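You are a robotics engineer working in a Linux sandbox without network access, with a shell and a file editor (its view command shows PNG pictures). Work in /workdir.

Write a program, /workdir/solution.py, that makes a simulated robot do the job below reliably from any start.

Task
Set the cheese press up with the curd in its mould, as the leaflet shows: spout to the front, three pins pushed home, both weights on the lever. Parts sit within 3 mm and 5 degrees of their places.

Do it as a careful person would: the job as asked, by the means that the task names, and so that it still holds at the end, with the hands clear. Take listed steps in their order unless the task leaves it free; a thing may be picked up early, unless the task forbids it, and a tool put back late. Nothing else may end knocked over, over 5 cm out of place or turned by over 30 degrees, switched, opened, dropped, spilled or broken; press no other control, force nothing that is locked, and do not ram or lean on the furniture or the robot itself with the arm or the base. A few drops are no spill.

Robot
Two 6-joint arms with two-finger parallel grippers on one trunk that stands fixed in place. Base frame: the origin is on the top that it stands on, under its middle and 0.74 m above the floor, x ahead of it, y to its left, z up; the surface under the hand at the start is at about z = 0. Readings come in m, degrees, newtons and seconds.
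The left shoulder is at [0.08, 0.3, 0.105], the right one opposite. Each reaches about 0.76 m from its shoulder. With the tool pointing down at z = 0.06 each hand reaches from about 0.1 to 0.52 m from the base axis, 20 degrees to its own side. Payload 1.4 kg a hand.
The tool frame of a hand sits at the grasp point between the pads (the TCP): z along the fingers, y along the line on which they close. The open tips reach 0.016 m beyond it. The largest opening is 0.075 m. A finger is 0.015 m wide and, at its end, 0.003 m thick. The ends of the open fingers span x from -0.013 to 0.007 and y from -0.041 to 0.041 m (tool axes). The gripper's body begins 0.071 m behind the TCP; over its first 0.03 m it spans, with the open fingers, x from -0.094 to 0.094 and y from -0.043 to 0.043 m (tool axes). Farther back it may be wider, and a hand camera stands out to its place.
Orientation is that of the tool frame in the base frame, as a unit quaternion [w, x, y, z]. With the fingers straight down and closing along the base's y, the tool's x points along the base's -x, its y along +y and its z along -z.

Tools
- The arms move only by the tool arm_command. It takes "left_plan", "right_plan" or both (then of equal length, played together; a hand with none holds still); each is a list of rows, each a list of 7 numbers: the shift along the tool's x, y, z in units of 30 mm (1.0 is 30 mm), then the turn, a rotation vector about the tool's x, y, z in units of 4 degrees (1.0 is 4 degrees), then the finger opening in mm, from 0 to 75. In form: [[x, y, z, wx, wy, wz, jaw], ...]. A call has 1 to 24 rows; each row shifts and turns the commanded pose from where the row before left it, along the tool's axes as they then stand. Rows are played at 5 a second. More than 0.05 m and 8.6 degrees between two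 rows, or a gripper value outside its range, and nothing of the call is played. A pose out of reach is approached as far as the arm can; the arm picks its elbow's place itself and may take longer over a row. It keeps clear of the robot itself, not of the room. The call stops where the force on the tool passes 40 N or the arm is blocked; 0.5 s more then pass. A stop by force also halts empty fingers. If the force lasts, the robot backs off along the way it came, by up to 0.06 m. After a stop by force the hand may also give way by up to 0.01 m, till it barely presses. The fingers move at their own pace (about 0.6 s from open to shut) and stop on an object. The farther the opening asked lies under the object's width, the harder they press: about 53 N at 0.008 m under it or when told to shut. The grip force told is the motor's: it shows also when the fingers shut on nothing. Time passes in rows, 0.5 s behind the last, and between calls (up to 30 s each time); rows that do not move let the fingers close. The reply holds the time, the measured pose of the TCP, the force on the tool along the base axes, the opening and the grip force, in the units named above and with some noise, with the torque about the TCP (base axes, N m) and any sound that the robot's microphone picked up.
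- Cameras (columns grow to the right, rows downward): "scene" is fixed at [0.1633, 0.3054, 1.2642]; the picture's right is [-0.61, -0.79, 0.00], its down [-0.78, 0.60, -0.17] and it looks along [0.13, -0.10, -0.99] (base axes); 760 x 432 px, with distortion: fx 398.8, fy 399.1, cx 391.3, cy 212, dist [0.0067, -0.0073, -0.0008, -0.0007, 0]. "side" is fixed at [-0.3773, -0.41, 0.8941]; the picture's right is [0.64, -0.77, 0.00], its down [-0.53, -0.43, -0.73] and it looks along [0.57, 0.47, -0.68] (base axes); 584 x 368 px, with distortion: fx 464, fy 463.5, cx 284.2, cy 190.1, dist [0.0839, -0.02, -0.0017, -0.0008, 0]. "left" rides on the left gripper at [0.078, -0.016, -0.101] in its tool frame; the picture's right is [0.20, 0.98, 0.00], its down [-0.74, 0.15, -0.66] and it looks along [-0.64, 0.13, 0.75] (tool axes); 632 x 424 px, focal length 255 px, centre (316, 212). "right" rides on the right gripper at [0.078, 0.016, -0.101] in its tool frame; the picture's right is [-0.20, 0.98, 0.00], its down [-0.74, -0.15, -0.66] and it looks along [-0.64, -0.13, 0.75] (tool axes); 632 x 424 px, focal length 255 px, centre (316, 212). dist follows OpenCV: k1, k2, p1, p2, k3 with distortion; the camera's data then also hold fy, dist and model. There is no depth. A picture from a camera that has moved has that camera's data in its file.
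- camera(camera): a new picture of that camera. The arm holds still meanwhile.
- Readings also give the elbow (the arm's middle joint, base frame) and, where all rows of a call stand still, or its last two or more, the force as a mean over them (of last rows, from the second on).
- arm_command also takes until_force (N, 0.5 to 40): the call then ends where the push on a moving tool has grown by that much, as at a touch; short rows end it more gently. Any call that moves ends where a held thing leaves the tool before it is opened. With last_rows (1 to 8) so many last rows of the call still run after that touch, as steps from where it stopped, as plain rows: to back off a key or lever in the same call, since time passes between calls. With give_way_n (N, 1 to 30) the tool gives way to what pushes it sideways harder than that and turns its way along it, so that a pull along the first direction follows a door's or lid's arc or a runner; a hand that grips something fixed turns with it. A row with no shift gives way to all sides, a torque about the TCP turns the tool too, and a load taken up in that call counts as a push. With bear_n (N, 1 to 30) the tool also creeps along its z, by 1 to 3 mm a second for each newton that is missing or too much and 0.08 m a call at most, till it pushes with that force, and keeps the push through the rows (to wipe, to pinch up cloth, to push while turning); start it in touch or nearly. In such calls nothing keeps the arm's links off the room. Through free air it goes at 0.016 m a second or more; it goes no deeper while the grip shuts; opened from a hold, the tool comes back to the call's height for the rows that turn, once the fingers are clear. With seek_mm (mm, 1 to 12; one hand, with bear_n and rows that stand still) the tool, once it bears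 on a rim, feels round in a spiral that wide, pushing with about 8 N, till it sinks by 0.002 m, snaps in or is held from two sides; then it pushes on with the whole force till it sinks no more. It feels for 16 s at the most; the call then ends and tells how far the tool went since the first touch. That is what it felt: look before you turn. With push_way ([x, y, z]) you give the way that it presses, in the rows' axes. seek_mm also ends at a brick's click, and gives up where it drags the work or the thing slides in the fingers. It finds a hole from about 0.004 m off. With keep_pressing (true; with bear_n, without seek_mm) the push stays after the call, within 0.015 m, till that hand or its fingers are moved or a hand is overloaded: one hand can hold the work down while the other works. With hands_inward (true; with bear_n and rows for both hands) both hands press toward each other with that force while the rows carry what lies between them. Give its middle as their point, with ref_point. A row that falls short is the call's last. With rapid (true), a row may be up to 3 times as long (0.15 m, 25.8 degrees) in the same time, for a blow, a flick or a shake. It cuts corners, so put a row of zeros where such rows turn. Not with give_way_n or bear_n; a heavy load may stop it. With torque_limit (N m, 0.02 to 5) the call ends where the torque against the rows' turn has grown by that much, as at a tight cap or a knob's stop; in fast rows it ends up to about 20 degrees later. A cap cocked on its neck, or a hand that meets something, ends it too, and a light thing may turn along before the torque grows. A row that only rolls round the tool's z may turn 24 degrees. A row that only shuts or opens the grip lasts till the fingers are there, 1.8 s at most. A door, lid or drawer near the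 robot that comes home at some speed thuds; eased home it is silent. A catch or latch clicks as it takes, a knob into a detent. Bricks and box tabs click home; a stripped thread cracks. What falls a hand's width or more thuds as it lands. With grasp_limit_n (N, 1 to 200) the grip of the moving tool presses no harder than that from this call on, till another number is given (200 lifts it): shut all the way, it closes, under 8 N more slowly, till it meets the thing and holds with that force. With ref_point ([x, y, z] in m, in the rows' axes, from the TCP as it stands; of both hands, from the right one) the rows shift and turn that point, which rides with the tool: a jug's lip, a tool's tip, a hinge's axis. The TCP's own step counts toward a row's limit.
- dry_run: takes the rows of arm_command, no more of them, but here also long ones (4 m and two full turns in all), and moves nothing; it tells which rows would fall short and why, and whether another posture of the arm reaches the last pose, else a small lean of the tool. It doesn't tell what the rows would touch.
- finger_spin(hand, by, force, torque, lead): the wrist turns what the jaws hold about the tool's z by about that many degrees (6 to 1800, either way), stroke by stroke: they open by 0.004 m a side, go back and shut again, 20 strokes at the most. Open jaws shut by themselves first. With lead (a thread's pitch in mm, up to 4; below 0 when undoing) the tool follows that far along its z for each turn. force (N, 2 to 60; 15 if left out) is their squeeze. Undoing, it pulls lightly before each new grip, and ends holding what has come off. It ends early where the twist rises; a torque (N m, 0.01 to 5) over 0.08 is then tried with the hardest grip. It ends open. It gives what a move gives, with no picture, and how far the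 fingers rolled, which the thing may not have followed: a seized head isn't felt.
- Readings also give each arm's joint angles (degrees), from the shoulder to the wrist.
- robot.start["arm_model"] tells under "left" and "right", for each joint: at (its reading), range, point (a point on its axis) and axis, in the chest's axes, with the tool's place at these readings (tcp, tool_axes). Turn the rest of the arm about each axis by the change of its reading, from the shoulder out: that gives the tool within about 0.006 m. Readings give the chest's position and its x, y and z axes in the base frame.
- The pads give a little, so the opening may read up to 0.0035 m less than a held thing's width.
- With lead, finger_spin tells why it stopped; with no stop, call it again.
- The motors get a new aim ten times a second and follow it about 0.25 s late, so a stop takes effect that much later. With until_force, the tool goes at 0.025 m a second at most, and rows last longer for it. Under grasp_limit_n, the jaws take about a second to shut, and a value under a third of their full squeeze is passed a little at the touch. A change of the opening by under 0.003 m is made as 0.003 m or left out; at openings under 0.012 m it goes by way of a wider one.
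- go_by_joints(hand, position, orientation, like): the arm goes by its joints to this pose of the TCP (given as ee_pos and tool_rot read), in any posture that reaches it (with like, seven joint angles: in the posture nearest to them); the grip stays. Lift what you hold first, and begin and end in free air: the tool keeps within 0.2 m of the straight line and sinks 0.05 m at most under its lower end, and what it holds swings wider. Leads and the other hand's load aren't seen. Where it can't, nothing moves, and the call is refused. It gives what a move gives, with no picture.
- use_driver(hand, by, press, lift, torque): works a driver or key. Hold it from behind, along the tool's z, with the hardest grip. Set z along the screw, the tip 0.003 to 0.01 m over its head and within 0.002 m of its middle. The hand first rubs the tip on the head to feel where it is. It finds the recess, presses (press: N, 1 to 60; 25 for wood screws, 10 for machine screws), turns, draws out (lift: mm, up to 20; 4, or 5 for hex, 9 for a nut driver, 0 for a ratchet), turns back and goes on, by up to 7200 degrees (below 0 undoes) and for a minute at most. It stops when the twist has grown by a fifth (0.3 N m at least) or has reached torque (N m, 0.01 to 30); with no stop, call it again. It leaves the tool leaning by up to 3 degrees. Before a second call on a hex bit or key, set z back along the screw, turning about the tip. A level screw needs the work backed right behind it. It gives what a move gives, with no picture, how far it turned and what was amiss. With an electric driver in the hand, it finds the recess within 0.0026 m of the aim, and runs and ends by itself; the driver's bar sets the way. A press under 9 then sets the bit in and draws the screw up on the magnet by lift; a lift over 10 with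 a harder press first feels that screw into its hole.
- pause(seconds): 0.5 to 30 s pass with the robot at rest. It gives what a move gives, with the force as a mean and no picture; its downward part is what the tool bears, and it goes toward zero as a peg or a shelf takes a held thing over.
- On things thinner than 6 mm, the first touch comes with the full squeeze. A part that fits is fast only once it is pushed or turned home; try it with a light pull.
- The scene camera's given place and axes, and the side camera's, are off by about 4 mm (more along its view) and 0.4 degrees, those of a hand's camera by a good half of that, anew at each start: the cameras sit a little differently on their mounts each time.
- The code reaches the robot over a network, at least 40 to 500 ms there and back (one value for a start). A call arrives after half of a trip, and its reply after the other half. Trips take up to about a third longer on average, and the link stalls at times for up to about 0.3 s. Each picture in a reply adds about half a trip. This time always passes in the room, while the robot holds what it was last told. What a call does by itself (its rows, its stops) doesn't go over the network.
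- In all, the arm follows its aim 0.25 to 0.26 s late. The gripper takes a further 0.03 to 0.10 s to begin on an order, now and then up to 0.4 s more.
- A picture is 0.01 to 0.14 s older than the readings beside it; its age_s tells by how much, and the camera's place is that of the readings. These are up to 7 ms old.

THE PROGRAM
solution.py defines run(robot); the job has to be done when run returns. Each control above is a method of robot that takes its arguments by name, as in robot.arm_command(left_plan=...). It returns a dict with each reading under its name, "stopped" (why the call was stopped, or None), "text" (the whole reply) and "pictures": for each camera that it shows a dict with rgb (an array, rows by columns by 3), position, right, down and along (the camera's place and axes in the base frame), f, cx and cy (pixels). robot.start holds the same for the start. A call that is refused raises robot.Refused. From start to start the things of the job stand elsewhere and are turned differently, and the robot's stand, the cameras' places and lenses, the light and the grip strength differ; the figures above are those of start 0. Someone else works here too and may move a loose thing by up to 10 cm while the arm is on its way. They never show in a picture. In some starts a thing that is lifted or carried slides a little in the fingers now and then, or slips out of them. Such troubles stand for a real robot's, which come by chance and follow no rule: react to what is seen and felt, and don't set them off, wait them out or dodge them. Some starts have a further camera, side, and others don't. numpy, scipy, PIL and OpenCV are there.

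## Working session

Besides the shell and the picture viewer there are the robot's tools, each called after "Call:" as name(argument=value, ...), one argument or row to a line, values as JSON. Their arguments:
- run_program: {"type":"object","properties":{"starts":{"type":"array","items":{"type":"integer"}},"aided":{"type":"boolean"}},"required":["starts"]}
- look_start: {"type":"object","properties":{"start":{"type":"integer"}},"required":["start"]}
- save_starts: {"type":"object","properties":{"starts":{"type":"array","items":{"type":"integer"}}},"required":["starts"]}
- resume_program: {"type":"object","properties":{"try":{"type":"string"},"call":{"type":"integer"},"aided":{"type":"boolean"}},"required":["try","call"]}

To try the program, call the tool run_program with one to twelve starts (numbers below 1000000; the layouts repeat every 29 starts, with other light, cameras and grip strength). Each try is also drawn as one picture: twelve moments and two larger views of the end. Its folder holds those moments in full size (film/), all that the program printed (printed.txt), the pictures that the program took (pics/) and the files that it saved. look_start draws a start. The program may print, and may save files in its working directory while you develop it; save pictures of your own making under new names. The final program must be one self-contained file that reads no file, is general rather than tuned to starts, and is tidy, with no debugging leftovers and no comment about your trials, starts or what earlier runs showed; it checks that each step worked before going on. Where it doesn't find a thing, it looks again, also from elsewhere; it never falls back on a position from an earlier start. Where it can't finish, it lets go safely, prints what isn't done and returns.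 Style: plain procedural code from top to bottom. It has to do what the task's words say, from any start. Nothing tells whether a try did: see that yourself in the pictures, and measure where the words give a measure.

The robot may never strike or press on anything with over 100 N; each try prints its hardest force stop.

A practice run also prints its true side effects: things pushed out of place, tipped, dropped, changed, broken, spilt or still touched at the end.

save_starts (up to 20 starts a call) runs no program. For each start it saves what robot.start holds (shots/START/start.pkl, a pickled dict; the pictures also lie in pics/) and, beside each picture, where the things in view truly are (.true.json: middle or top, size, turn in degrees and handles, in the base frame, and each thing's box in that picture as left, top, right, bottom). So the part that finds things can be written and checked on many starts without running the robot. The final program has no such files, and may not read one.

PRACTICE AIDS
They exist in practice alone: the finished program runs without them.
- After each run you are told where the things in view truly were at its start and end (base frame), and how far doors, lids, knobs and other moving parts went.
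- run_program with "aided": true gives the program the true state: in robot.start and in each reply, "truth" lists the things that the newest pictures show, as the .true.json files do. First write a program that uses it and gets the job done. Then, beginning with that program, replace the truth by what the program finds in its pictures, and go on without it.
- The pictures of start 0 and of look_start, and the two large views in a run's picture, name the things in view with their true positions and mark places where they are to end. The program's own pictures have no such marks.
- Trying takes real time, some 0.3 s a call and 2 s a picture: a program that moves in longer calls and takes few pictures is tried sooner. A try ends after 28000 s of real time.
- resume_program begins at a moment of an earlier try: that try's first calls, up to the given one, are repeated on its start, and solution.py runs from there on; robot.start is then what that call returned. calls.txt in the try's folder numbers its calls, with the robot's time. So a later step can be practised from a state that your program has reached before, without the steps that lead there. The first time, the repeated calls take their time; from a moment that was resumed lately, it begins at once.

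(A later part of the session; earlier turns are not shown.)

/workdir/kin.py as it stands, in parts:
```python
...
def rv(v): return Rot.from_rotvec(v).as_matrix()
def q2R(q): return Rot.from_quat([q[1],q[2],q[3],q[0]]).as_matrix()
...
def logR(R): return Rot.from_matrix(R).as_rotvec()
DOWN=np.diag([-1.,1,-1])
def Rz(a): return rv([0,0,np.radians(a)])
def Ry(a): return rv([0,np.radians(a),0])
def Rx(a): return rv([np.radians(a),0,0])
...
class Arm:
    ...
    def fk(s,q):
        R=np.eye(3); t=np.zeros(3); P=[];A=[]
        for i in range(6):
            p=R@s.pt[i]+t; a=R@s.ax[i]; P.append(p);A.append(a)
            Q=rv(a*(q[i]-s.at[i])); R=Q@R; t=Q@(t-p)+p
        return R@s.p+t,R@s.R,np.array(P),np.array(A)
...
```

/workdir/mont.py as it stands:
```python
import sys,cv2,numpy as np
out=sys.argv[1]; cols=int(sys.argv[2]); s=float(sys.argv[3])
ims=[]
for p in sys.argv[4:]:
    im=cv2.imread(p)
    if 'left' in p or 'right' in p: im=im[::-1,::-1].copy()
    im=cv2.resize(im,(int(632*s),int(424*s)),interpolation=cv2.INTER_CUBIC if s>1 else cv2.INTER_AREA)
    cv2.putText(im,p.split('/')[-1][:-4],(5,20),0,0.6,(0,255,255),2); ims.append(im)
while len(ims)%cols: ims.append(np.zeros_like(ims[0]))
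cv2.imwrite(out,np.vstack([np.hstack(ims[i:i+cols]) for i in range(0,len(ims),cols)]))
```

View /workdir/v/a.png

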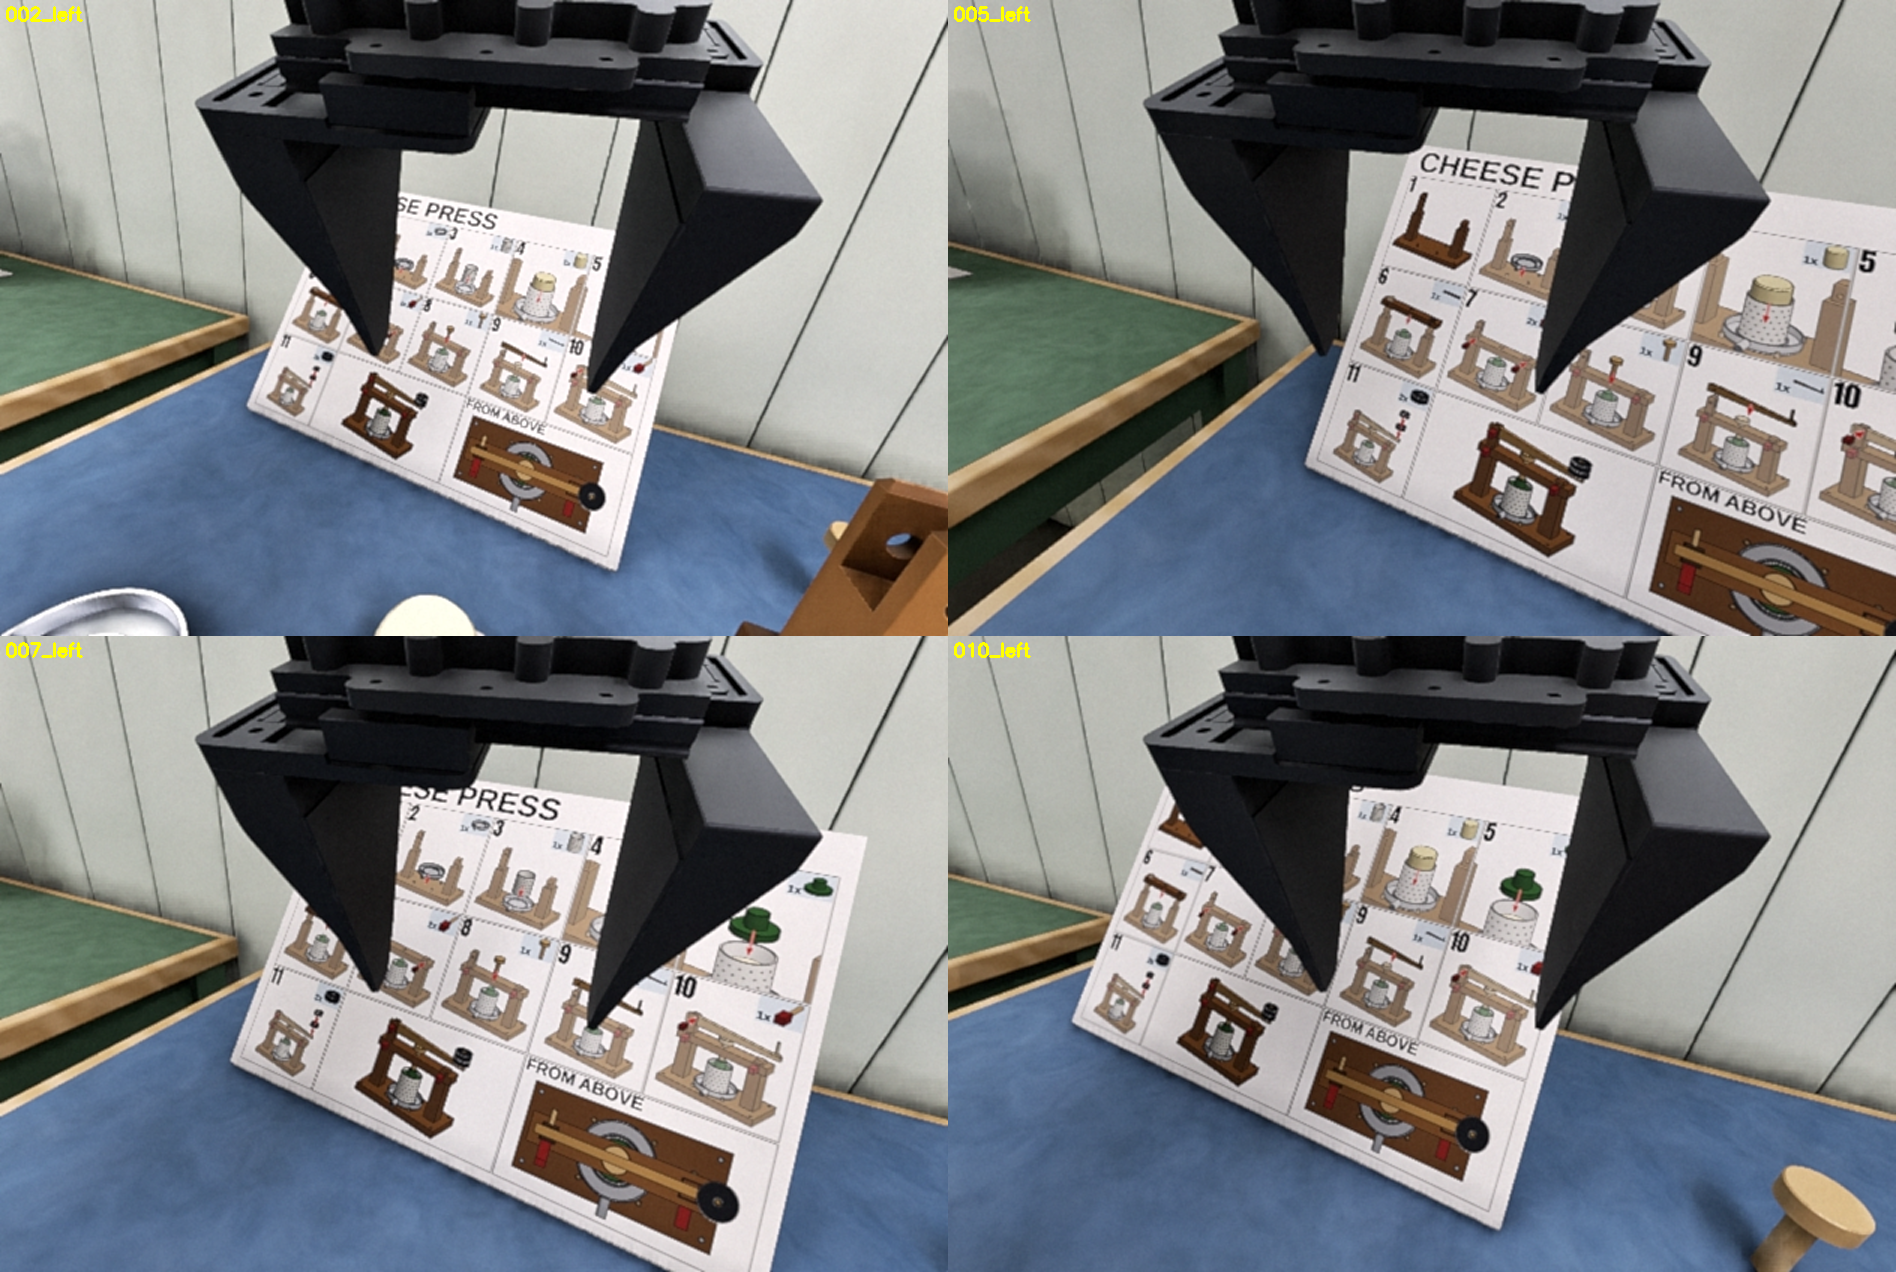

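View /workdir/v/b.png

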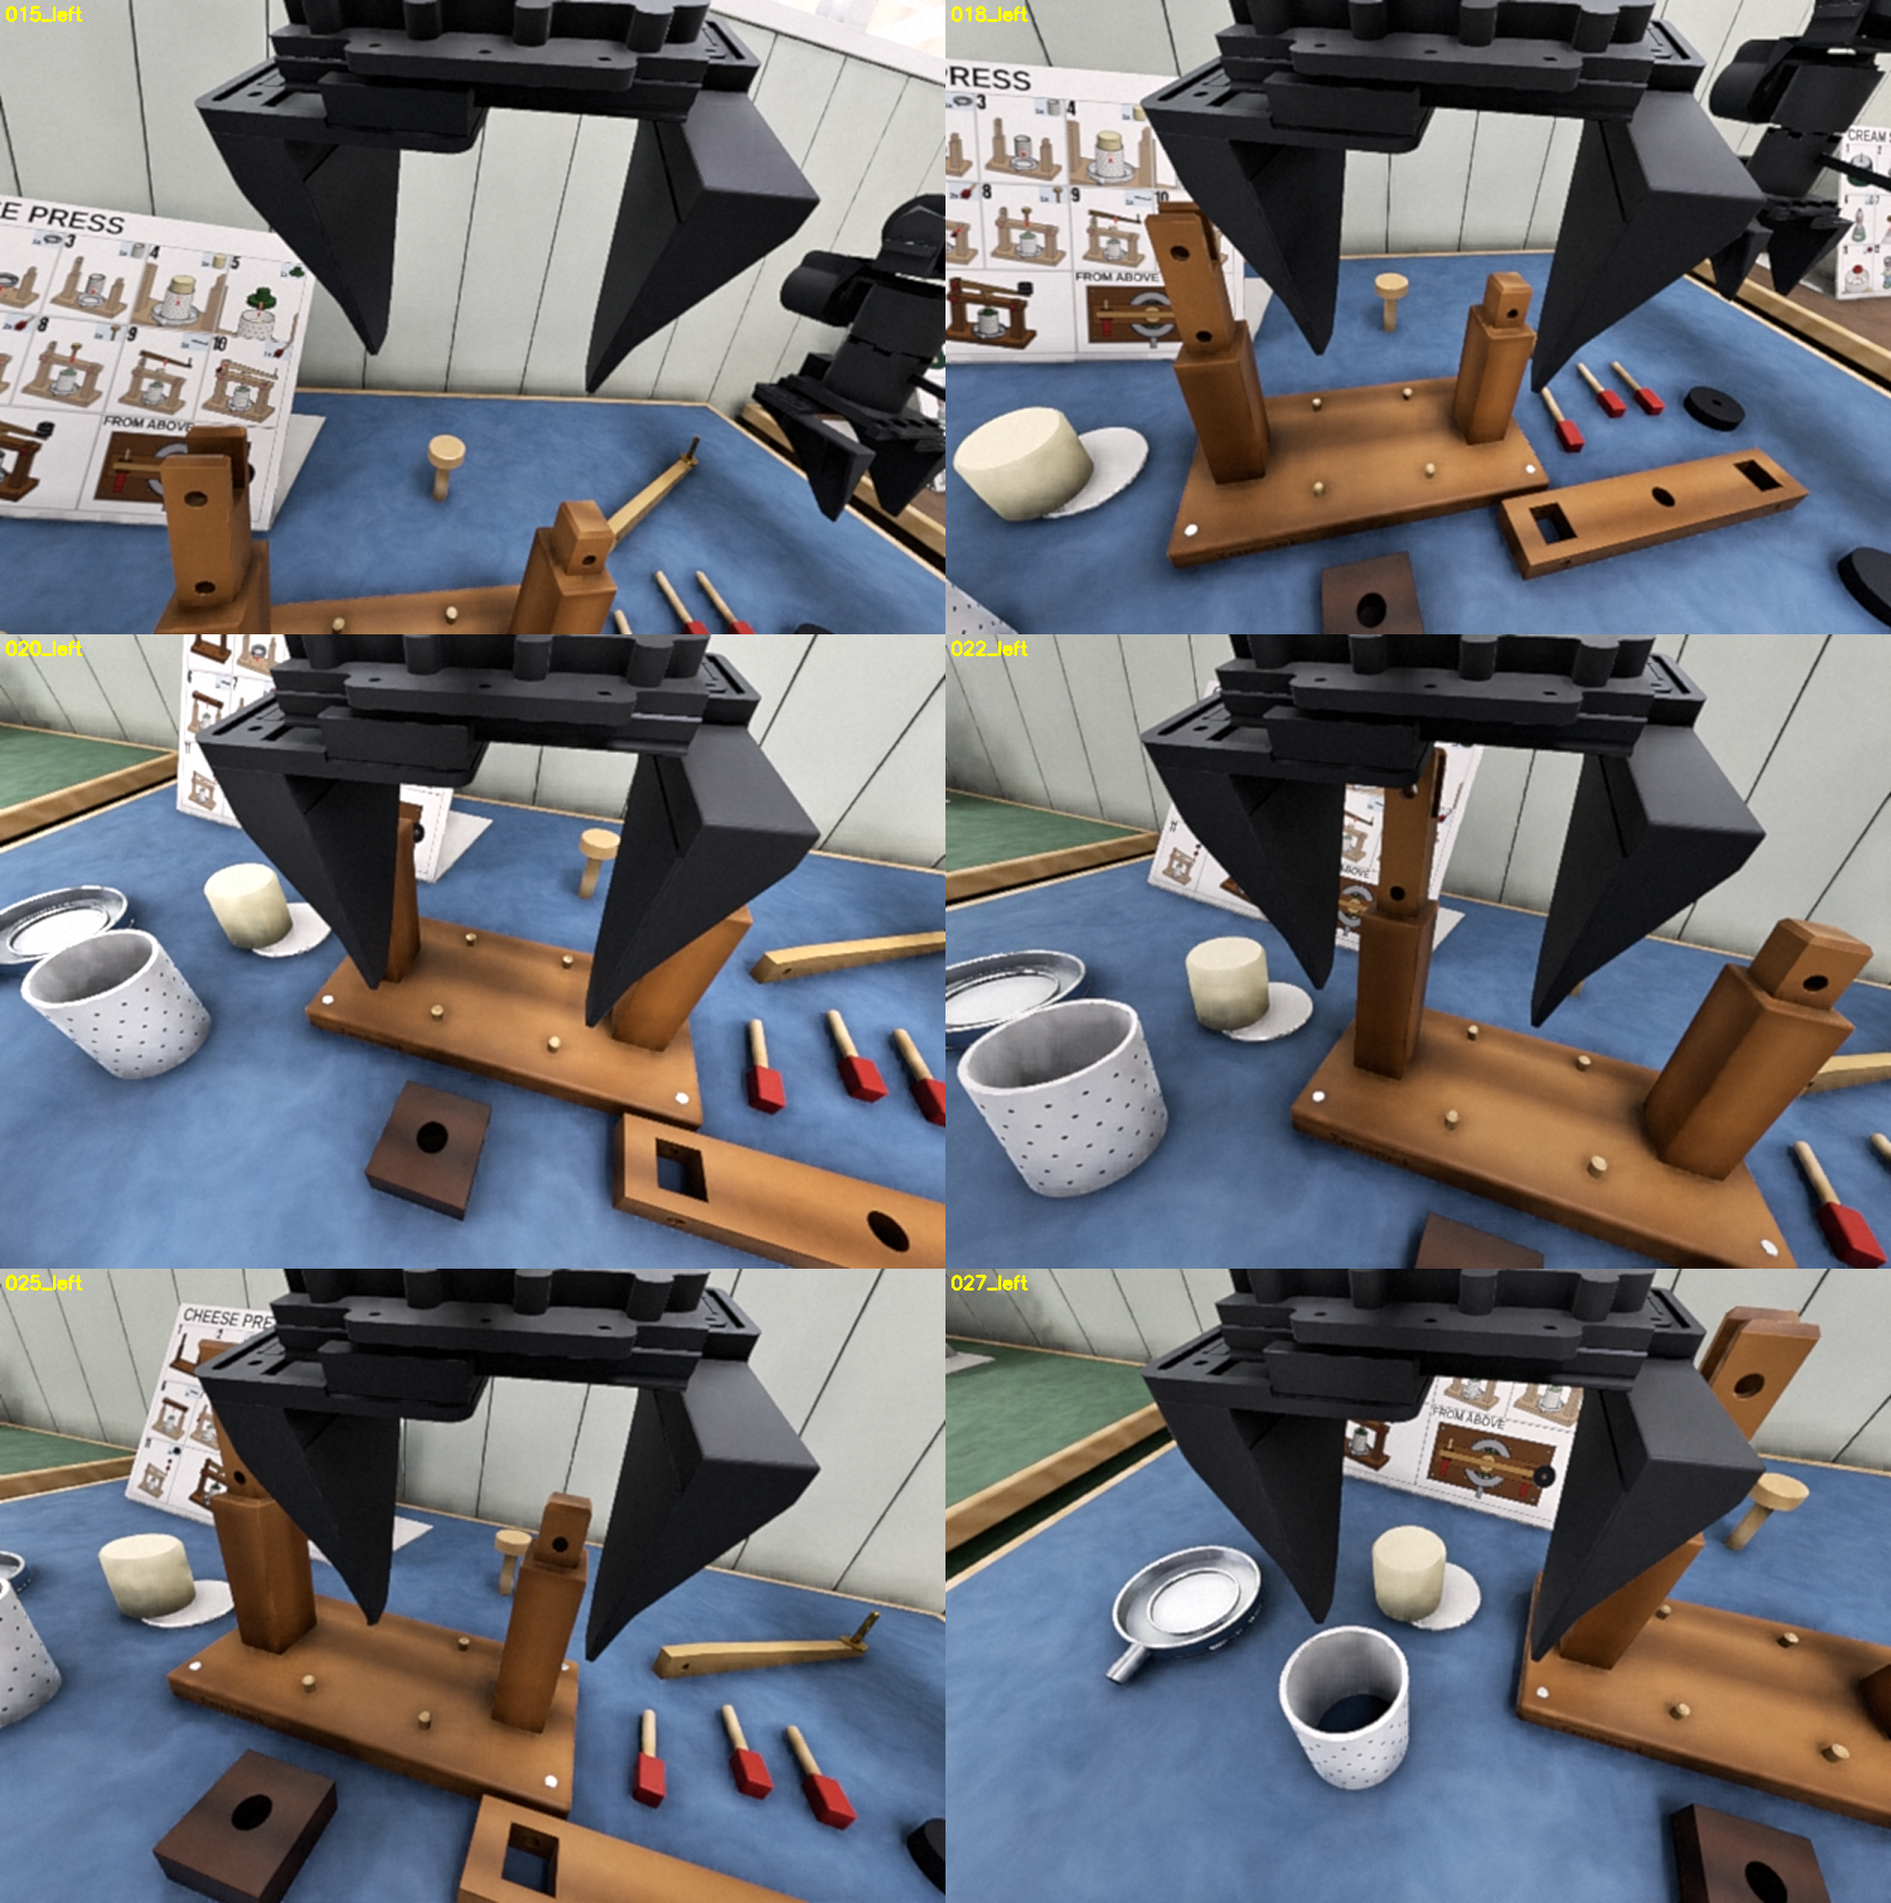

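View /workdir/v/c.png

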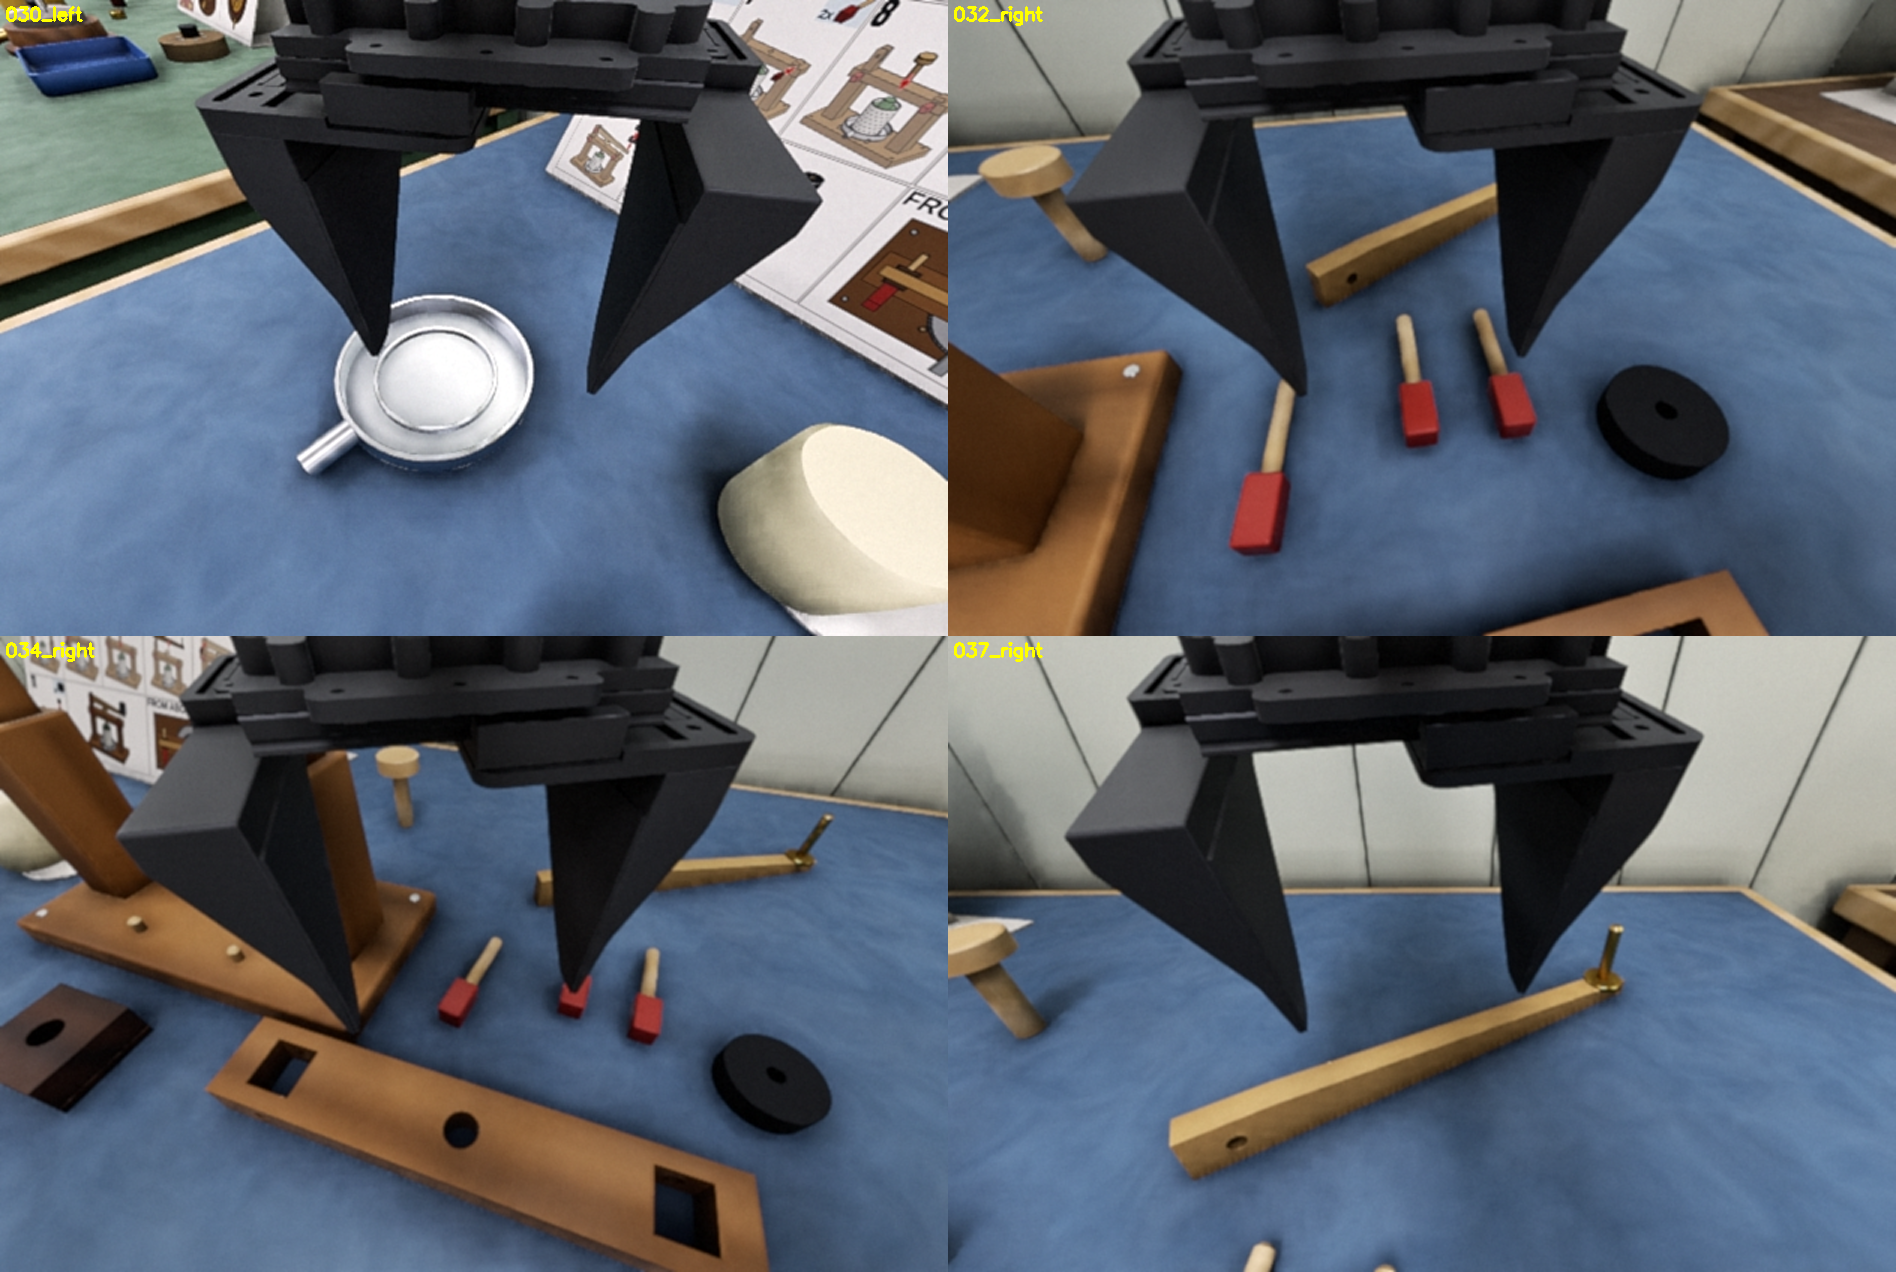

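```bash
cd /workdir; cat > t1.py <<'E'
import pickle,json,numpy as np,cv2
def proj(p,X):
    Xc=(X-p['position'])@np.array([p['right'],p['down'],p['along']]).T
    x=Xc[...,0]/Xc[...,2];y=Xc[...,1]/Xc[...,2]
    if 'dist' in p:
        k1,k2,p1,p2,k3=p['dist'];r=x*x+y*y;d=1+k1*r+k2*r*r+k3*r**3
        x,y=x*d+2*p1*x*y+p2*(r+2*x*x),y*d+p1*(r+2*y*y)+2*p2*x*y
    return np.stack([p['f']*x+p['cx'],p.get('fy',p['f'])*y+p['cy']],-1)
def stand(s):
    for c in('scene','side','left'):
        for t in json.load(open(f'shots/{s}/pics/000_{c}.true.json'))['things']:
            if t['name']=='plunger stand': return t['centre']
out=[]
for s in (14,8):
    st=pickle.load(open(f'shots/{s}/start.pkl','rb')); y0=stand(s)[1]
    u,v=np.meshgrid(np.arange(720),np.arange(400))
    X=np.stack([0.47-v*0.0005,y0+0.18-u*0.0005,0*u+0.016],-1)
    m=proj(st['pictures']['scene'],X).astype(np.float32)
    out.append(cv2.remap(st['pictures']['scene']['rgb'][...,::-1],m,None,cv2.INTER_CUBIC))
o2=[]
for s,c in ((0,'side'),(2,'side')):
    st=pickle.load(open(f'shots/{s}/start.pkl','rb')); y0=stand(s)[1]
    u,v=np.meshgrid(np.arange(720),np.arange(500))
    X=np.stack([0*u+0.36,y0+0.18-u*0.0005,0.25-v*0.0005],-1)
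    m=proj(st['pictures'][c],X).astype(np.float32)
    o2.append(cv2.remap(st['pictures'][c]['rgb'][...,::-1],m,None,cv2.INTER_CUBIC))
cv2.imwrite('v/a.png',np.vstack([np.hstack(out),np.hstack(o2)]))
E
python3 t1.py
```

```text
(no output)
```

View /workdir/v/a.png

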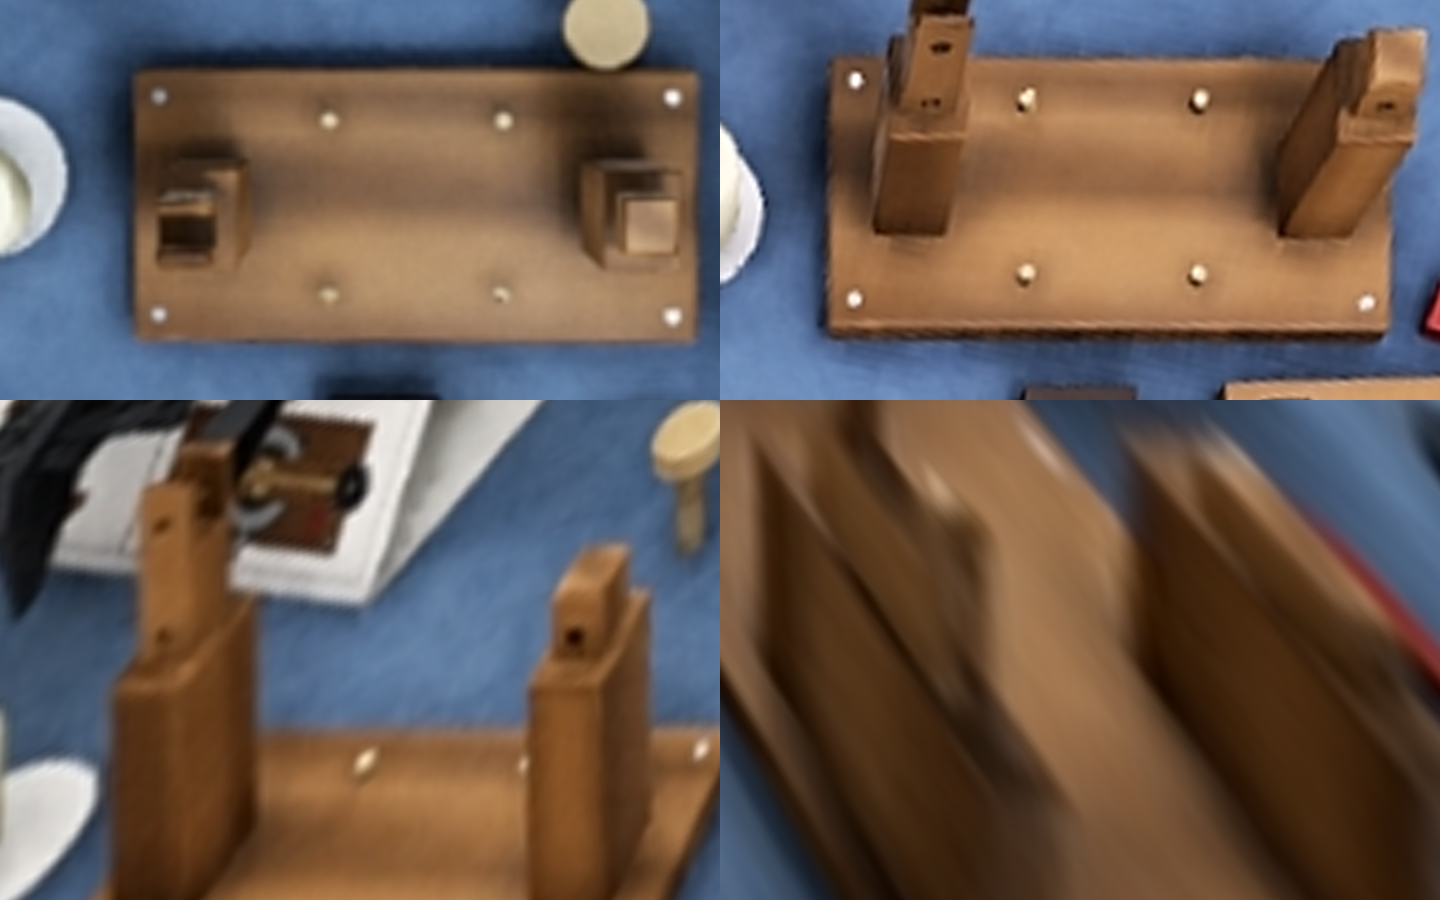

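```bash
cd /workdir; cat > t2.py <<'E'
from kin import *
st=pickle.load(open('shots/0/start.pkl','rb'))
for h in('left','right'):
    a=Arm(st,h)
    q=np.radians([0,0,90,90,90,0]); p,R,P,A=a.fk(q)
    np.set_printoptions(precision=4,suppress=True)
    print(h,p,'\n',R,'\n',P,'\n',A)
st=pickle.load(open('shots/2/start.pkl','rb'))
a=Arm(st,'right');p,R,P,A=a.fk(q);print(p,P)
E
python3 t2.py
```

```text
left [0.281  0.3    0.1888] 
 [[-1.     -0.0001 -0.    ]
 [-0.0001  1.     -0.0001]
 [ 0.     -0.0001 -1.    ]] 
 [[0.06   0.3    0.0641]
 [0.08   0.3    0.105 ]
 [0.08   0.3    0.369 ]
 [0.325  0.3    0.429 ]
 [0.3645 0.3    0.355 ]
 [0.325  0.3    0.3197]] 
 [[ 0.      0.     -1.    ]
 [-0.      1.      0.    ]
 [-0.      1.     -0.    ]
 [-0.      1.      0.    ]
 [ 1.      0.     -0.    ]
 [ 0.      0.0001  1.    ]]
right [ 0.281  -0.3     0.1888] 
 [[-1.      0.0001  0.0001]
 [ 0.0001  1.     -0.    ]
 [-0.0001 -0.     -1.    ]] 
 [[ 0.06   -0.3     0.0641]
 [ 0.08   -0.3     0.105 ]
 [ 0.08   -0.3     0.369 ]
 [ 0.325  -0.3     0.429 ]
 [ 0.3645 -0.3     0.3551]
 [ 0.325  -0.3     0.3197]] 
 [[ 0.      0.      1.    ]
 [ 0.      1.      0.    ]
 [ 0.      1.      0.    ]
 [ 0.      1.     -0.    ]
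 [-1.      0.     -0.    ]
 [ 0.0001 -0.     -1.    ]]
[ 0.281  -0.3     0.1887] [[ 0.06   -0.3     0.0641]
 [ 0.08   -0.3     0.105 ]
 [ 0.08   -0.3     0.3691]
 [ 0.325  -0.3     0.4291]
 [ 0.3645 -0.3     0.3551]
 [ 0.325  -0.3     0.3198]]
```

```bash
cd /workdir; cat >> kin.py <<'E'
SIDE={'left':1,'right':-1}
LO=np.array([-148,-88,2,-88,2,-118.]);HI=np.array([173,118,175,88,178,118.])
def ik(hand,p,R):
    s=SIDE[hand]
    W=p-0.044*R[:,0]-0.1662*R[:,2]-np.array([0.06,0.3*s,0.105])
    az=np.arctan2(W[1],W[0]); e=np.array([np.cos(az),np.sin(az),0]); n=np.array([-e[1],e[0],0])
    z=R[:,2]; zr,zz,zn=z@e,z[2],z@n
    pitch=np.arctan2(zr,-zz)  # 0 = down, + outward
    r=W@e-0.02-0.074*np.sin(pitch); h=W[2]+0.074*np.cos(pitch)
    L1,L2=0.264,np.hypot(0.245,0.06); D=np.hypot(r,h)
    c=(D*D-L1*L1-L2*L2)/(2*L1*L2)
    if abs(c)>1: return None
    el=np.arccos(c); q1=np.arctan2(r,h)-np.arctan2(L2*np.sin(el),L1+L2*c); q2=el+np.arctan2(0.06,0.245)
    q3=np.pi-pitch-q1-q2
    side=np.arcsin(zn); a=e*np.cos(pitch)+np.array([0,0,np.sin(pitch)])
    x=R[:,0]; roll=np.arctan2(np.cross(-a,x)@z,-a@x)
    return np.degrees([-s*az,q1,q2,q3,np.pi/2+s*side,-s*roll])
def margin(q): return -99 if q is None else min((q-LO).min(),(HI-q).min())
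E
cat > t2.py <<'E'
from kin import *
np.set_printoptions(precision=1,suppress=True)
st=pickle.load(open('shots/0/start.pkl','rb'))
for h in('left','right'):
    a=Arm(st,h); q=np.array([20,10,80,60,110,40.]); p,R,_,_=a.fk(np.radians(q)); print(ik(h,p,R))
# beam: max height for lean
for h in('left','right'):
  for yp in (-0.29,-0.2,-0.1,0,0.1,0.2):
    s=''
    for cam in (1,-1):
      s+=' | cam%+dy'%cam
      for lean in (-60,-45,-30,-15,0,15,30,45,60):
        R=Rx(lean)@Rz(-90*cam)@DOWN
        hs=[z for z in np.arange(0.0,0.4,0.005) if margin(ik(h,np.array([0.37,yp,z]),R))>2]
        s+=' %3.0f'%(1000*max(hs)) if hs else '   -'
    print(h[0],'%5.2f'%yp,s)
E
python3 t2.py
```

```text
[ 20.  10.  80.  60. 110.  40.]
[ 20.  10.  80.  60. 110.  40.]
l -0.29  | cam+1y 130   -   -   -   -   -   -   -   - | cam-1y   -   -   -   -   -   -   -   -   -
l -0.20  | cam+1y 250 150   5   -   -   -   -   -   - | cam-1y   -   -   -   -   -   -   -   -   -
l -0.10  | cam+1y 320 245 165  70   -   -   -   -   - | cam-1y   -   -   -   -   -   -   -   -   -
l  0.00  | cam+1y 350 280 220 155  85   -   -   -   - | cam-1y   -   -   -   -   -   -   -   -   -
l  0.10  | cam+1y 305 260 220 180 135  85  20   -   - | cam-1y 335 285 245 200   -   -   -   -   -
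l  0.20  | cam+1y 180 195 190 180 160 135 100  50   - | cam-1y 195 205 200 185 165 135   -   -   -
r -0.29  | cam+1y   - 105 140 160 165 165 155 135  95 | cam-1y  75 120 145 160 165 160 150 120   -
r -0.20  | cam+1y   -   -   - 135 165 185 200 205 195 | cam-1y   -  50 100 135 160 180 190 195 180
r -0.10  | cam+1y   -   -   -   -   - 200 245 285 335 | cam-1y   -   -  20  85 135 180 220 260 305
r  0.00  | cam+1y   -   -   -   -   -   -   -   -   - | cam-1y   -   -   -   -  85 155 220 280 350
r  0.10  | cam+1y   -   -   -   -   -   -   -   -   - | cam-1y   -   -   -   -   -  70 165 245 320
r  0.20  | cam+1y   -   -   -   -   -   -   -   -   - | cam-1y   -   -   -   -   -   -   5 150 250
```

```bash
cd /workdir
mkdir -p src; cat > src/vis.py <<'E'
import numpy as np, cv2
from scipy.spatial import ConvexHull
from scipy.spatial.transform import Rotation

def unit(v):
    v = np.asarray(v, float)
    return v / np.maximum(np.linalg.norm(v, axis=-1, keepdims=True), 1e-12)
def pose(p=(0,0,0), R=None):
    T = np.eye(4); T[:3,3] = p
    if R is not None: T[:3,:3] = R
    return T
def spin(v): return Rotation.from_rotvec(v).as_matrix()
def rx(d): return pose(R=spin([np.radians(d),0,0]))
def ry(d): return pose(R=spin([0,np.radians(d),0]))
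def rz(d): return pose(R=spin([0,0,np.radians(d)]))
def inv(T): return pose(-T[:3,:3].T @ T[:3,3], T[:3,:3].T)
def place(T, X): return np.asarray(X) @ T[:3,:3].T + T[:3,3]
def rotvec(R): return Rotation.from_matrix(R[:3,:3]).as_rotvec()
def nudged(T, d, about=None):
    c = T[:3,3] if about is None else about
    Q = spin(d[3:])
    return pose(c + d[:3] + Q @ (T[:3,3] - c), Q @ T[:3,:3])
def offset(A, B):
    return np.r_[A[:3,3] - B[:3,3], rotvec(A[:3,:3] @ B[:3,:3].T)]

OUTLINE, CREASE, FLANK = 0, 1, 2
def edge_rows(P, T, N1, N2, radius, kind, stuff):
    P = np.atleast_2d(P); E = np.zeros((len(P), 15))
    E[:,0:3], E[:,3:6], E[:,6:9], E[:,9:12], E[:,12:] = P, T, N1, N2, (radius, kind, stuff)
    if kind != FLANK:
        E[:,0:3] -= radius * (E[:,6:9] + E[:,9:12]) / (1 + np.sum(E[:,6:9] * E[:,9:12], 1))[:,None]
    return E
def line(a, b, n1, n2, stuff, kind=CREASE, radius=0.0):
    a, b = np.array(a, float), np.array(b, float)
    n = COUNT(np.linalg.norm(b - a))
    s = (np.arange(n)[:,None] + 1.0) / (n + 1)
    return edge_rows(a + s * (b - a), unit(b - a), n1, n2, radius, kind, stuff)
_counts=[];_ci=[None]
def COUNT(L, step=0.004, least=2):
    n=int(max(least, min(24, round(L / step))))
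    if _ci[0] is None: _counts.append(n); return n
    _ci[0]+=1; return _counts[_ci[0]-1]
def hull(corners, stuff, kind=OUTLINE, radius=0.0):
    corners = np.array(corners, float); H = ConvexHull(corners); rows = []
    found=[]
    for i, (tri, near) in enumerate(zip(H.simplices, H.neighbors)):
        for k in range(3):
            n1, n2 = H.equations[i,:3], H.equations[near[k],:3]
            if near[k] > i and n1 @ n2 < 0.99999:
                a, b = sorted(np.delete(tri, k))
                found.append((a,b,n1,n2))
    for a,b,n1,n2 in sorted(found,key=lambda f:f[:2]): rows.append(line(corners[a], corners[b], n1, n2, stuff, kind, radius))
    return {'edges': np.vstack(rows), 'solids': [np.unique(H.equations.round(7), axis=0)], 'corners':[corners]}
def slab(x0, x1, y0, y1, z):
    return [(x, y, z) for x in (x0, x1) for y in (y0, y1)]
def box(x0, x1, y0, y1, z0, z1, stuff, kind=OUTLINE, radius=0.0):
    return hull(slab(x0, x1, y0, y1, z0) + slab(x0, x1, y0, y1, z1), stuff, kind, radius)
def rim(r, z, up, out, stuff, kind=CREASE, radius=0.0, slope=0.0):
    n = COUNT(2 * np.pi * r, 0.003, 12) * (2 if r>0.02 else 1)
    a = (np.arange(n) + 0.5) * 2 * np.pi / n
    e = np.c_[np.cos(a), np.sin(a), 0 * a]
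    return {'edges': edge_rows(e * r + (0,0,z), np.cross((0,0,1), e), (0,0,up), unit(out * e - (0,0,slope)), radius, kind, stuff), 'solids': [], 'corners':[]}
def drum(r, z0, z1, stuff, kind=CREASE, radius=0.0, r0=None):
    r0 = r if r0 is None else r0
    n = COUNT(z1 - z0, 0.003); s=(np.arange(n) + 1.0) / (n + 1)
    rows = [rim(r, z1, 1, 1, stuff, kind, radius, (r-r0)/(z1-z0))['edges'], rim(r0, z0, -1, 1, stuff, OUTLINE, radius,(r-r0)/(z1-z0))['edges']]
    for way in (1, -1):
        E = edge_rows(np.c_[0*s, 0*s, z0 + s * (z1 - z0)], (0,0,way), 0, 0, r, FLANK, stuff); E[:,12] = r0 + s * (r - r0)
        rows.append(E)
    a = np.arange(16) * np.pi / 8
    ring = np.c_[np.cos(a), np.sin(a), 0 * a]
    corners = np.vstack([ring * r0 + (0,0,z0), ring * r + (0,0,z1)])
    return {'edges': np.vstack(rows), 'solids': [np.unique(ConvexHull(corners).equations.round(7), axis=0)], 'corners':[corners]}
def marks(*rows): return {'edges': np.vstack(rows), 'solids': [], 'corners':[]}
def join(*shapes):
    return {'edges': np.vstack([s['edges'] for s in shapes]), 'solids': [b for s in shapes for b in s['solids']], 'corners':[b for s in shapes for b in s['corners']]}
def shifted(shape, T):
    E = shape['edges'].copy(); E[:,0:3] = place(T, E[:,0:3])
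    for k in (3, 6, 9): E[:,k:k+3] = E[:,k:k+3] @ T[:3,:3].T
    return {'edges': E, 'solids': [b @ inv(T) for b in shape['solids']], 'corners':[place(T,c) for c in shape['corners']]}

ANY, WOOD, RED, GREEN, BLACK, PALE, METAL = range(7)
def make_view(pic):
    rgb = pic['rgb'].astype(np.float32) / 255
    U, _, V = np.linalg.svd(np.array([pic['right'], pic['down'], pic['along']], float).T)
    lab = cv2.cvtColor(cv2.GaussianBlur(rgb, (0,0), 0.6), cv2.COLOR_RGB2Lab)
    return {'T': pose(pic['position'], U @ V), 'f': np.array([pic['f'], pic.get('fy', pic['f'])]), 'c': np.array([pic['cx'], pic['cy']])+CSHIFT,
            'dist': np.array(pic.get('dist', np.zeros(5))), 'lab': lab, 'rgb': pic['rgb']}
CSHIFT=np.array([-0.5,-0.5])
def project(view, X, T=None):
    Y = place(inv(view['T'] if T is None else T), X)
    z = np.maximum(Y[...,2], 1e-3); x, y = Y[...,0] / z, Y[...,1] / z
    if view['dist'].any():
        k1, k2, p1, p2, k3 = view['dist']; r = np.minimum(x*x + y*y, 2.0); d = 1 + r * (k1 + r * (k2 + r * k3))
        x, y = x*d + 2*p1*x*y + p2*(r + 2*x*x), y*d + p1*(r + 2*y*y) + 2*p2*x*y
    return np.stack([x, y], -1) * view['f'] + view['c']
def hidden(eye, X, solids, shrink=0.0006):
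    out = np.zeros(len(X), bool); D = X - eye
    for B in solids:
        a = B[:,:3] @ eye + B[:,3] + shrink; b = D @ B[:,:3].T
        b[np.abs(b) < 1e-9] = 1e-9
        t = -a / b
        out |= np.maximum(np.where(b < 0, t, 0).max(1), 0) < np.minimum(np.where(b > 0, t, 1).min(1), 1)
    return out
def contour(E, eye):
    v = E[:,0:3] - eye; T = E[:,3:6]
    across = v - T * np.sum(v * T, 1)[:,None]; d = np.linalg.norm(across, axis=1); u = across / d[:,None]
    m = np.cross(T, u); mean = E[:,6:9] + E[:,9:12]
    m *= np.where(np.sum(m * mean, 1) < 0, -1, 1)[:,None]
    k = np.minimum(E[:,12] / d, 0.9)[:,None]; m = m * np.sqrt(1 - k * k) - u * k
    f1, f2 = np.sum(E[:,6:9] * u, 1), np.sum(E[:,9:12] * u, 1)
    outline = (E[:,13] == FLANK) | (f1 * f2 < 0)
    crease = (E[:,13] == CREASE) & (f1 < -0.15) & (f2 < -0.15)
    X = E[:,0:3] + E[:,12:13] * np.where(crease[:,None], unit(mean), m)
    return X, m, outline, crease
def likeness(lab, stuff):
    L, a, b = lab[...,0], lab[...,1], lab[...,2]
    soft = lambda x: np.clip(0.5 + x, 0, 1)
    return np.select([stuff == WOOD, stuff == RED, stuff == GREEN, stuff == BLACK, stuff == PALE],
                     [soft((b - 4 - 0.06*L) / 5) * soft((1.3*b + 4 - a) / 6), soft((a - 14) / 8) * soft((a - 0.9*b) / 6), soft((-a - 10) / 6), soft((32 - L) / 10) * soft((b + 12) / 6) * soft((8-b)/6), soft((L - 30) / 15) * soft((b + 12) / 6)], 1.0)
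def probe(view, shape, blockers, reach, Tcam=None):
    Tcam = view['T'] if Tcam is None else Tcam
    E = shape['edges']; eye = Tcam[:3,3]
    X, m, outline, crease = contour(E, eye)
    uv = project(view, X, Tcam); h, w = view['lab'].shape[:2]
    keep = (outline | crease) & ((X - eye) @ Tcam[:3,2] > 0.02) & (uv > 4).all(1) & (uv < (w - 5, h - 5)).all(1)
    idx = np.flatnonzero(keep)
    idx = idx[~hidden(eye, X[idx] + 0.0004 * m[idx] * outline[idx,None], shape['solids'])]
    idx = idx[~hidden(eye, X[idx], blockers)]
    if len(idx) < 3: return None
    X, m, uv, outline = X[idx], m[idx], uv[idx], outline[idx]
    t = project(view, X + 1e-4 * E[idx,3:6], Tcam) - uv; t = unit(t)
    n = np.c_[-t[:,1], t[:,0]]
    n *= np.where(np.sum(n * (project(view, X + 1e-4 * m, Tcam) - uv), 1) < 0, -1, 1)[:,None]
    d = np.arange(-2 * reach - 5, 2 * reach + 6) * 0.5
    prof = 0
    for s in (-1, 0, 1):
        g = (uv[:,None] + d[None,:,None] * n[:,None] + s * t[:,None]).astype(np.float32)
        prof = prof + cv2.remap(view['lab'], g, None, cv2.INTER_CUBIC if reach<6 else cv2.INTER_LINEAR, borderMode=cv2.BORDER_REPLICATE) / 3
    grad = np.linalg.norm((prof[:,7:-3] - prof[:,3:-7]) * (0.7, 1, 1), axis=2)
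    like = likeness(prof[:,1:-9], E[idx,14][:,None])
    like = np.where(outline[:,None], like, np.maximum(like, likeness(prof[:,9:-1], E[idx,14][:,None])))
    return {'idx': idx, 'X': X, 'uv': uv, 'n': n, 'grad': grad, 'like': like, 'd': d[5:-5], 'outline': outline}
def peaks(pr, at, width):
    g = pr['grad']; c = g[:,1:-1]
    top = (c >= g[:,:-2]) & (c > g[:,2:]) & (c > 3.0)
    pos = pr['d'][1:-1] + 0.25 * (g[:,:-2] - g[:,2:]) / np.minimum(g[:,:-2] - 2 * c + g[:,2:], -1e-6)
    power = c / (c + 10) * pr['like'][:,1:-1] * top
    best = np.argmax(power / (1 + ((pos - at[:,None]) / width) ** 2), 1); i = np.arange(len(g))
    return pos[i,best], power[i,best]
def sensitivity(view, pr, about, Tcam=None):
    J = np.zeros((len(pr['X']), 6))
    for k in range(3):
        J[:,k] = np.sum((project(view, pr['X'] + 1e-5 * np.eye(3)[k], Tcam) - pr['uv']) * pr['n'], 1) / 1e-5
    J[:,3:] = np.cross(pr['X'] - about, J[:,:3])
    return J
def draw(view, shapes, blockers=(), s=2, im=None,col=(0,255,0),Tcam=None):
    if im is None: im=cv2.resize(view['rgb'][...,::-1],None,fx=s,fy=s,interpolation=cv2.INTER_CUBIC)
    for sh in shapes:
        pr=probe(view,sh,list(blockers),2,Tcam)
        if pr is None: continue
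        for p,o in zip(pr['uv'],pr['outline']): cv2.circle(im,tuple(((p+0.5)*s*16-8).astype(int)),int(16*max(1,s/3)),col if o else (255,0,255),-1,cv2.LINE_AA,4)
    return im
E
cat > e2.py <<'E'
def run(robot):
    st=robot.start
    cmd={h:[np.array(st[h+'_ee_pos']),q2R(st[h+'_tool_rot'])] for h in('left','right')}
    log=[]
    def move(h,p,R,jaw=75,step=0.03):
        p0,R0=cmd[h]; p=np.array(p,float); w=logR(R@R0.T)
        n=int(max(1,np.ceil(np.linalg.norm(p-p0)/step),np.ceil(np.degrees(np.linalg.norm(w))/7)))
        rows=[];pp,RR=p0,R0
        for i in range(1,n+1):
            pn=p0+(p-p0)*i/n; Rn=rv(w*i/n)@R0
            if margin(ik(h,pn,Rn))<0.5: print('LIMIT',h,pn,ik(h,pn,Rn))
            rows.append(list(RR.T@(pn-pp)/0.03)+list(np.degrees(logR(RR.T@Rn))/4)+[jaw]); pp,RR=pn,Rn
        rows.append([0]*6+[jaw])
        for i in range(0,n+1,24):
            r=robot.arm_command(**{h+'_plan':[[float(x) for x in q] for q in rows[i:i+24]]})
        cmd[h]=[p,R]
        if r['stopped']: print(r['stopped'])
        return r
    def pic(c):
        r=robot.camera(camera=c); log.append(r); return r
    def aim(h,p,yaw,tilt,jaw=75):
        R=Rz(yaw)@Ry(-tilt)@DOWN
        if margin(ik(h,np.array(p),R))<2: print('skip',h,p,yaw,tilt); return
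        move(h,p,R,jaw); pic(h)
    yp=[t for t in st['truth'] if t['name']=='plunger stand'][0]['centre'][1]-0.028
    aim('right',[0.30,-0.33,0.22],0,20)
    aim('left',[0.30,0.30,0.24],0,25)
    for h,s in(('left',1),('right',-1)):
        for (x,y,z,yaw,tilt) in [(0.30,0.2,0.24,-30,25),(0.33,0.22,0.2,-70,20),(0.40,0.22,0.23,-80,25),(0.3,0.2,0.25,-40,30),(0.27,0.12,0.22,-20,18),(0.27,0.12,0.15,-20,10),(0.28,0.1,0.19,0,25),(0.27,0.1,0.25,0,30),(0.27,0.0,0.22,-10,18),(0.28,0.0,0.16,0,10),(0.28,0.0,0.16,-30,10),(0.28,-0.08,0.16,-20,25),(0.28,-0.08,0.2,-50,25),(0.26,0.0,0.2,-50,15),(0.24,0.1,0.17,-60,5),(0.24,0.2,0.2,-50,10),(0.25,0.3,0.22,0,20)]:
            aim(h,[x,yp+s*y,z],s*yaw,tilt)
        aim(h,[0.25,s*0.42,0.2],s*30,20)
    pic('scene');pic('side')
    # each hand looks at the other
    aim('right',[0.24,-0.10,0.17],90,5)
    for yaw in (0,-50,-90):
        aim('left',[0.24,0.07,0.17],yaw,5); pic('right')
    aim('left',[0.24,0.07,0.17],-90,5,0); pic('right')
    pickle.dump(log,open('log.pkl','wb'))
E
cat kin.py e2.py > solution.py
```

```text
(no output)
```

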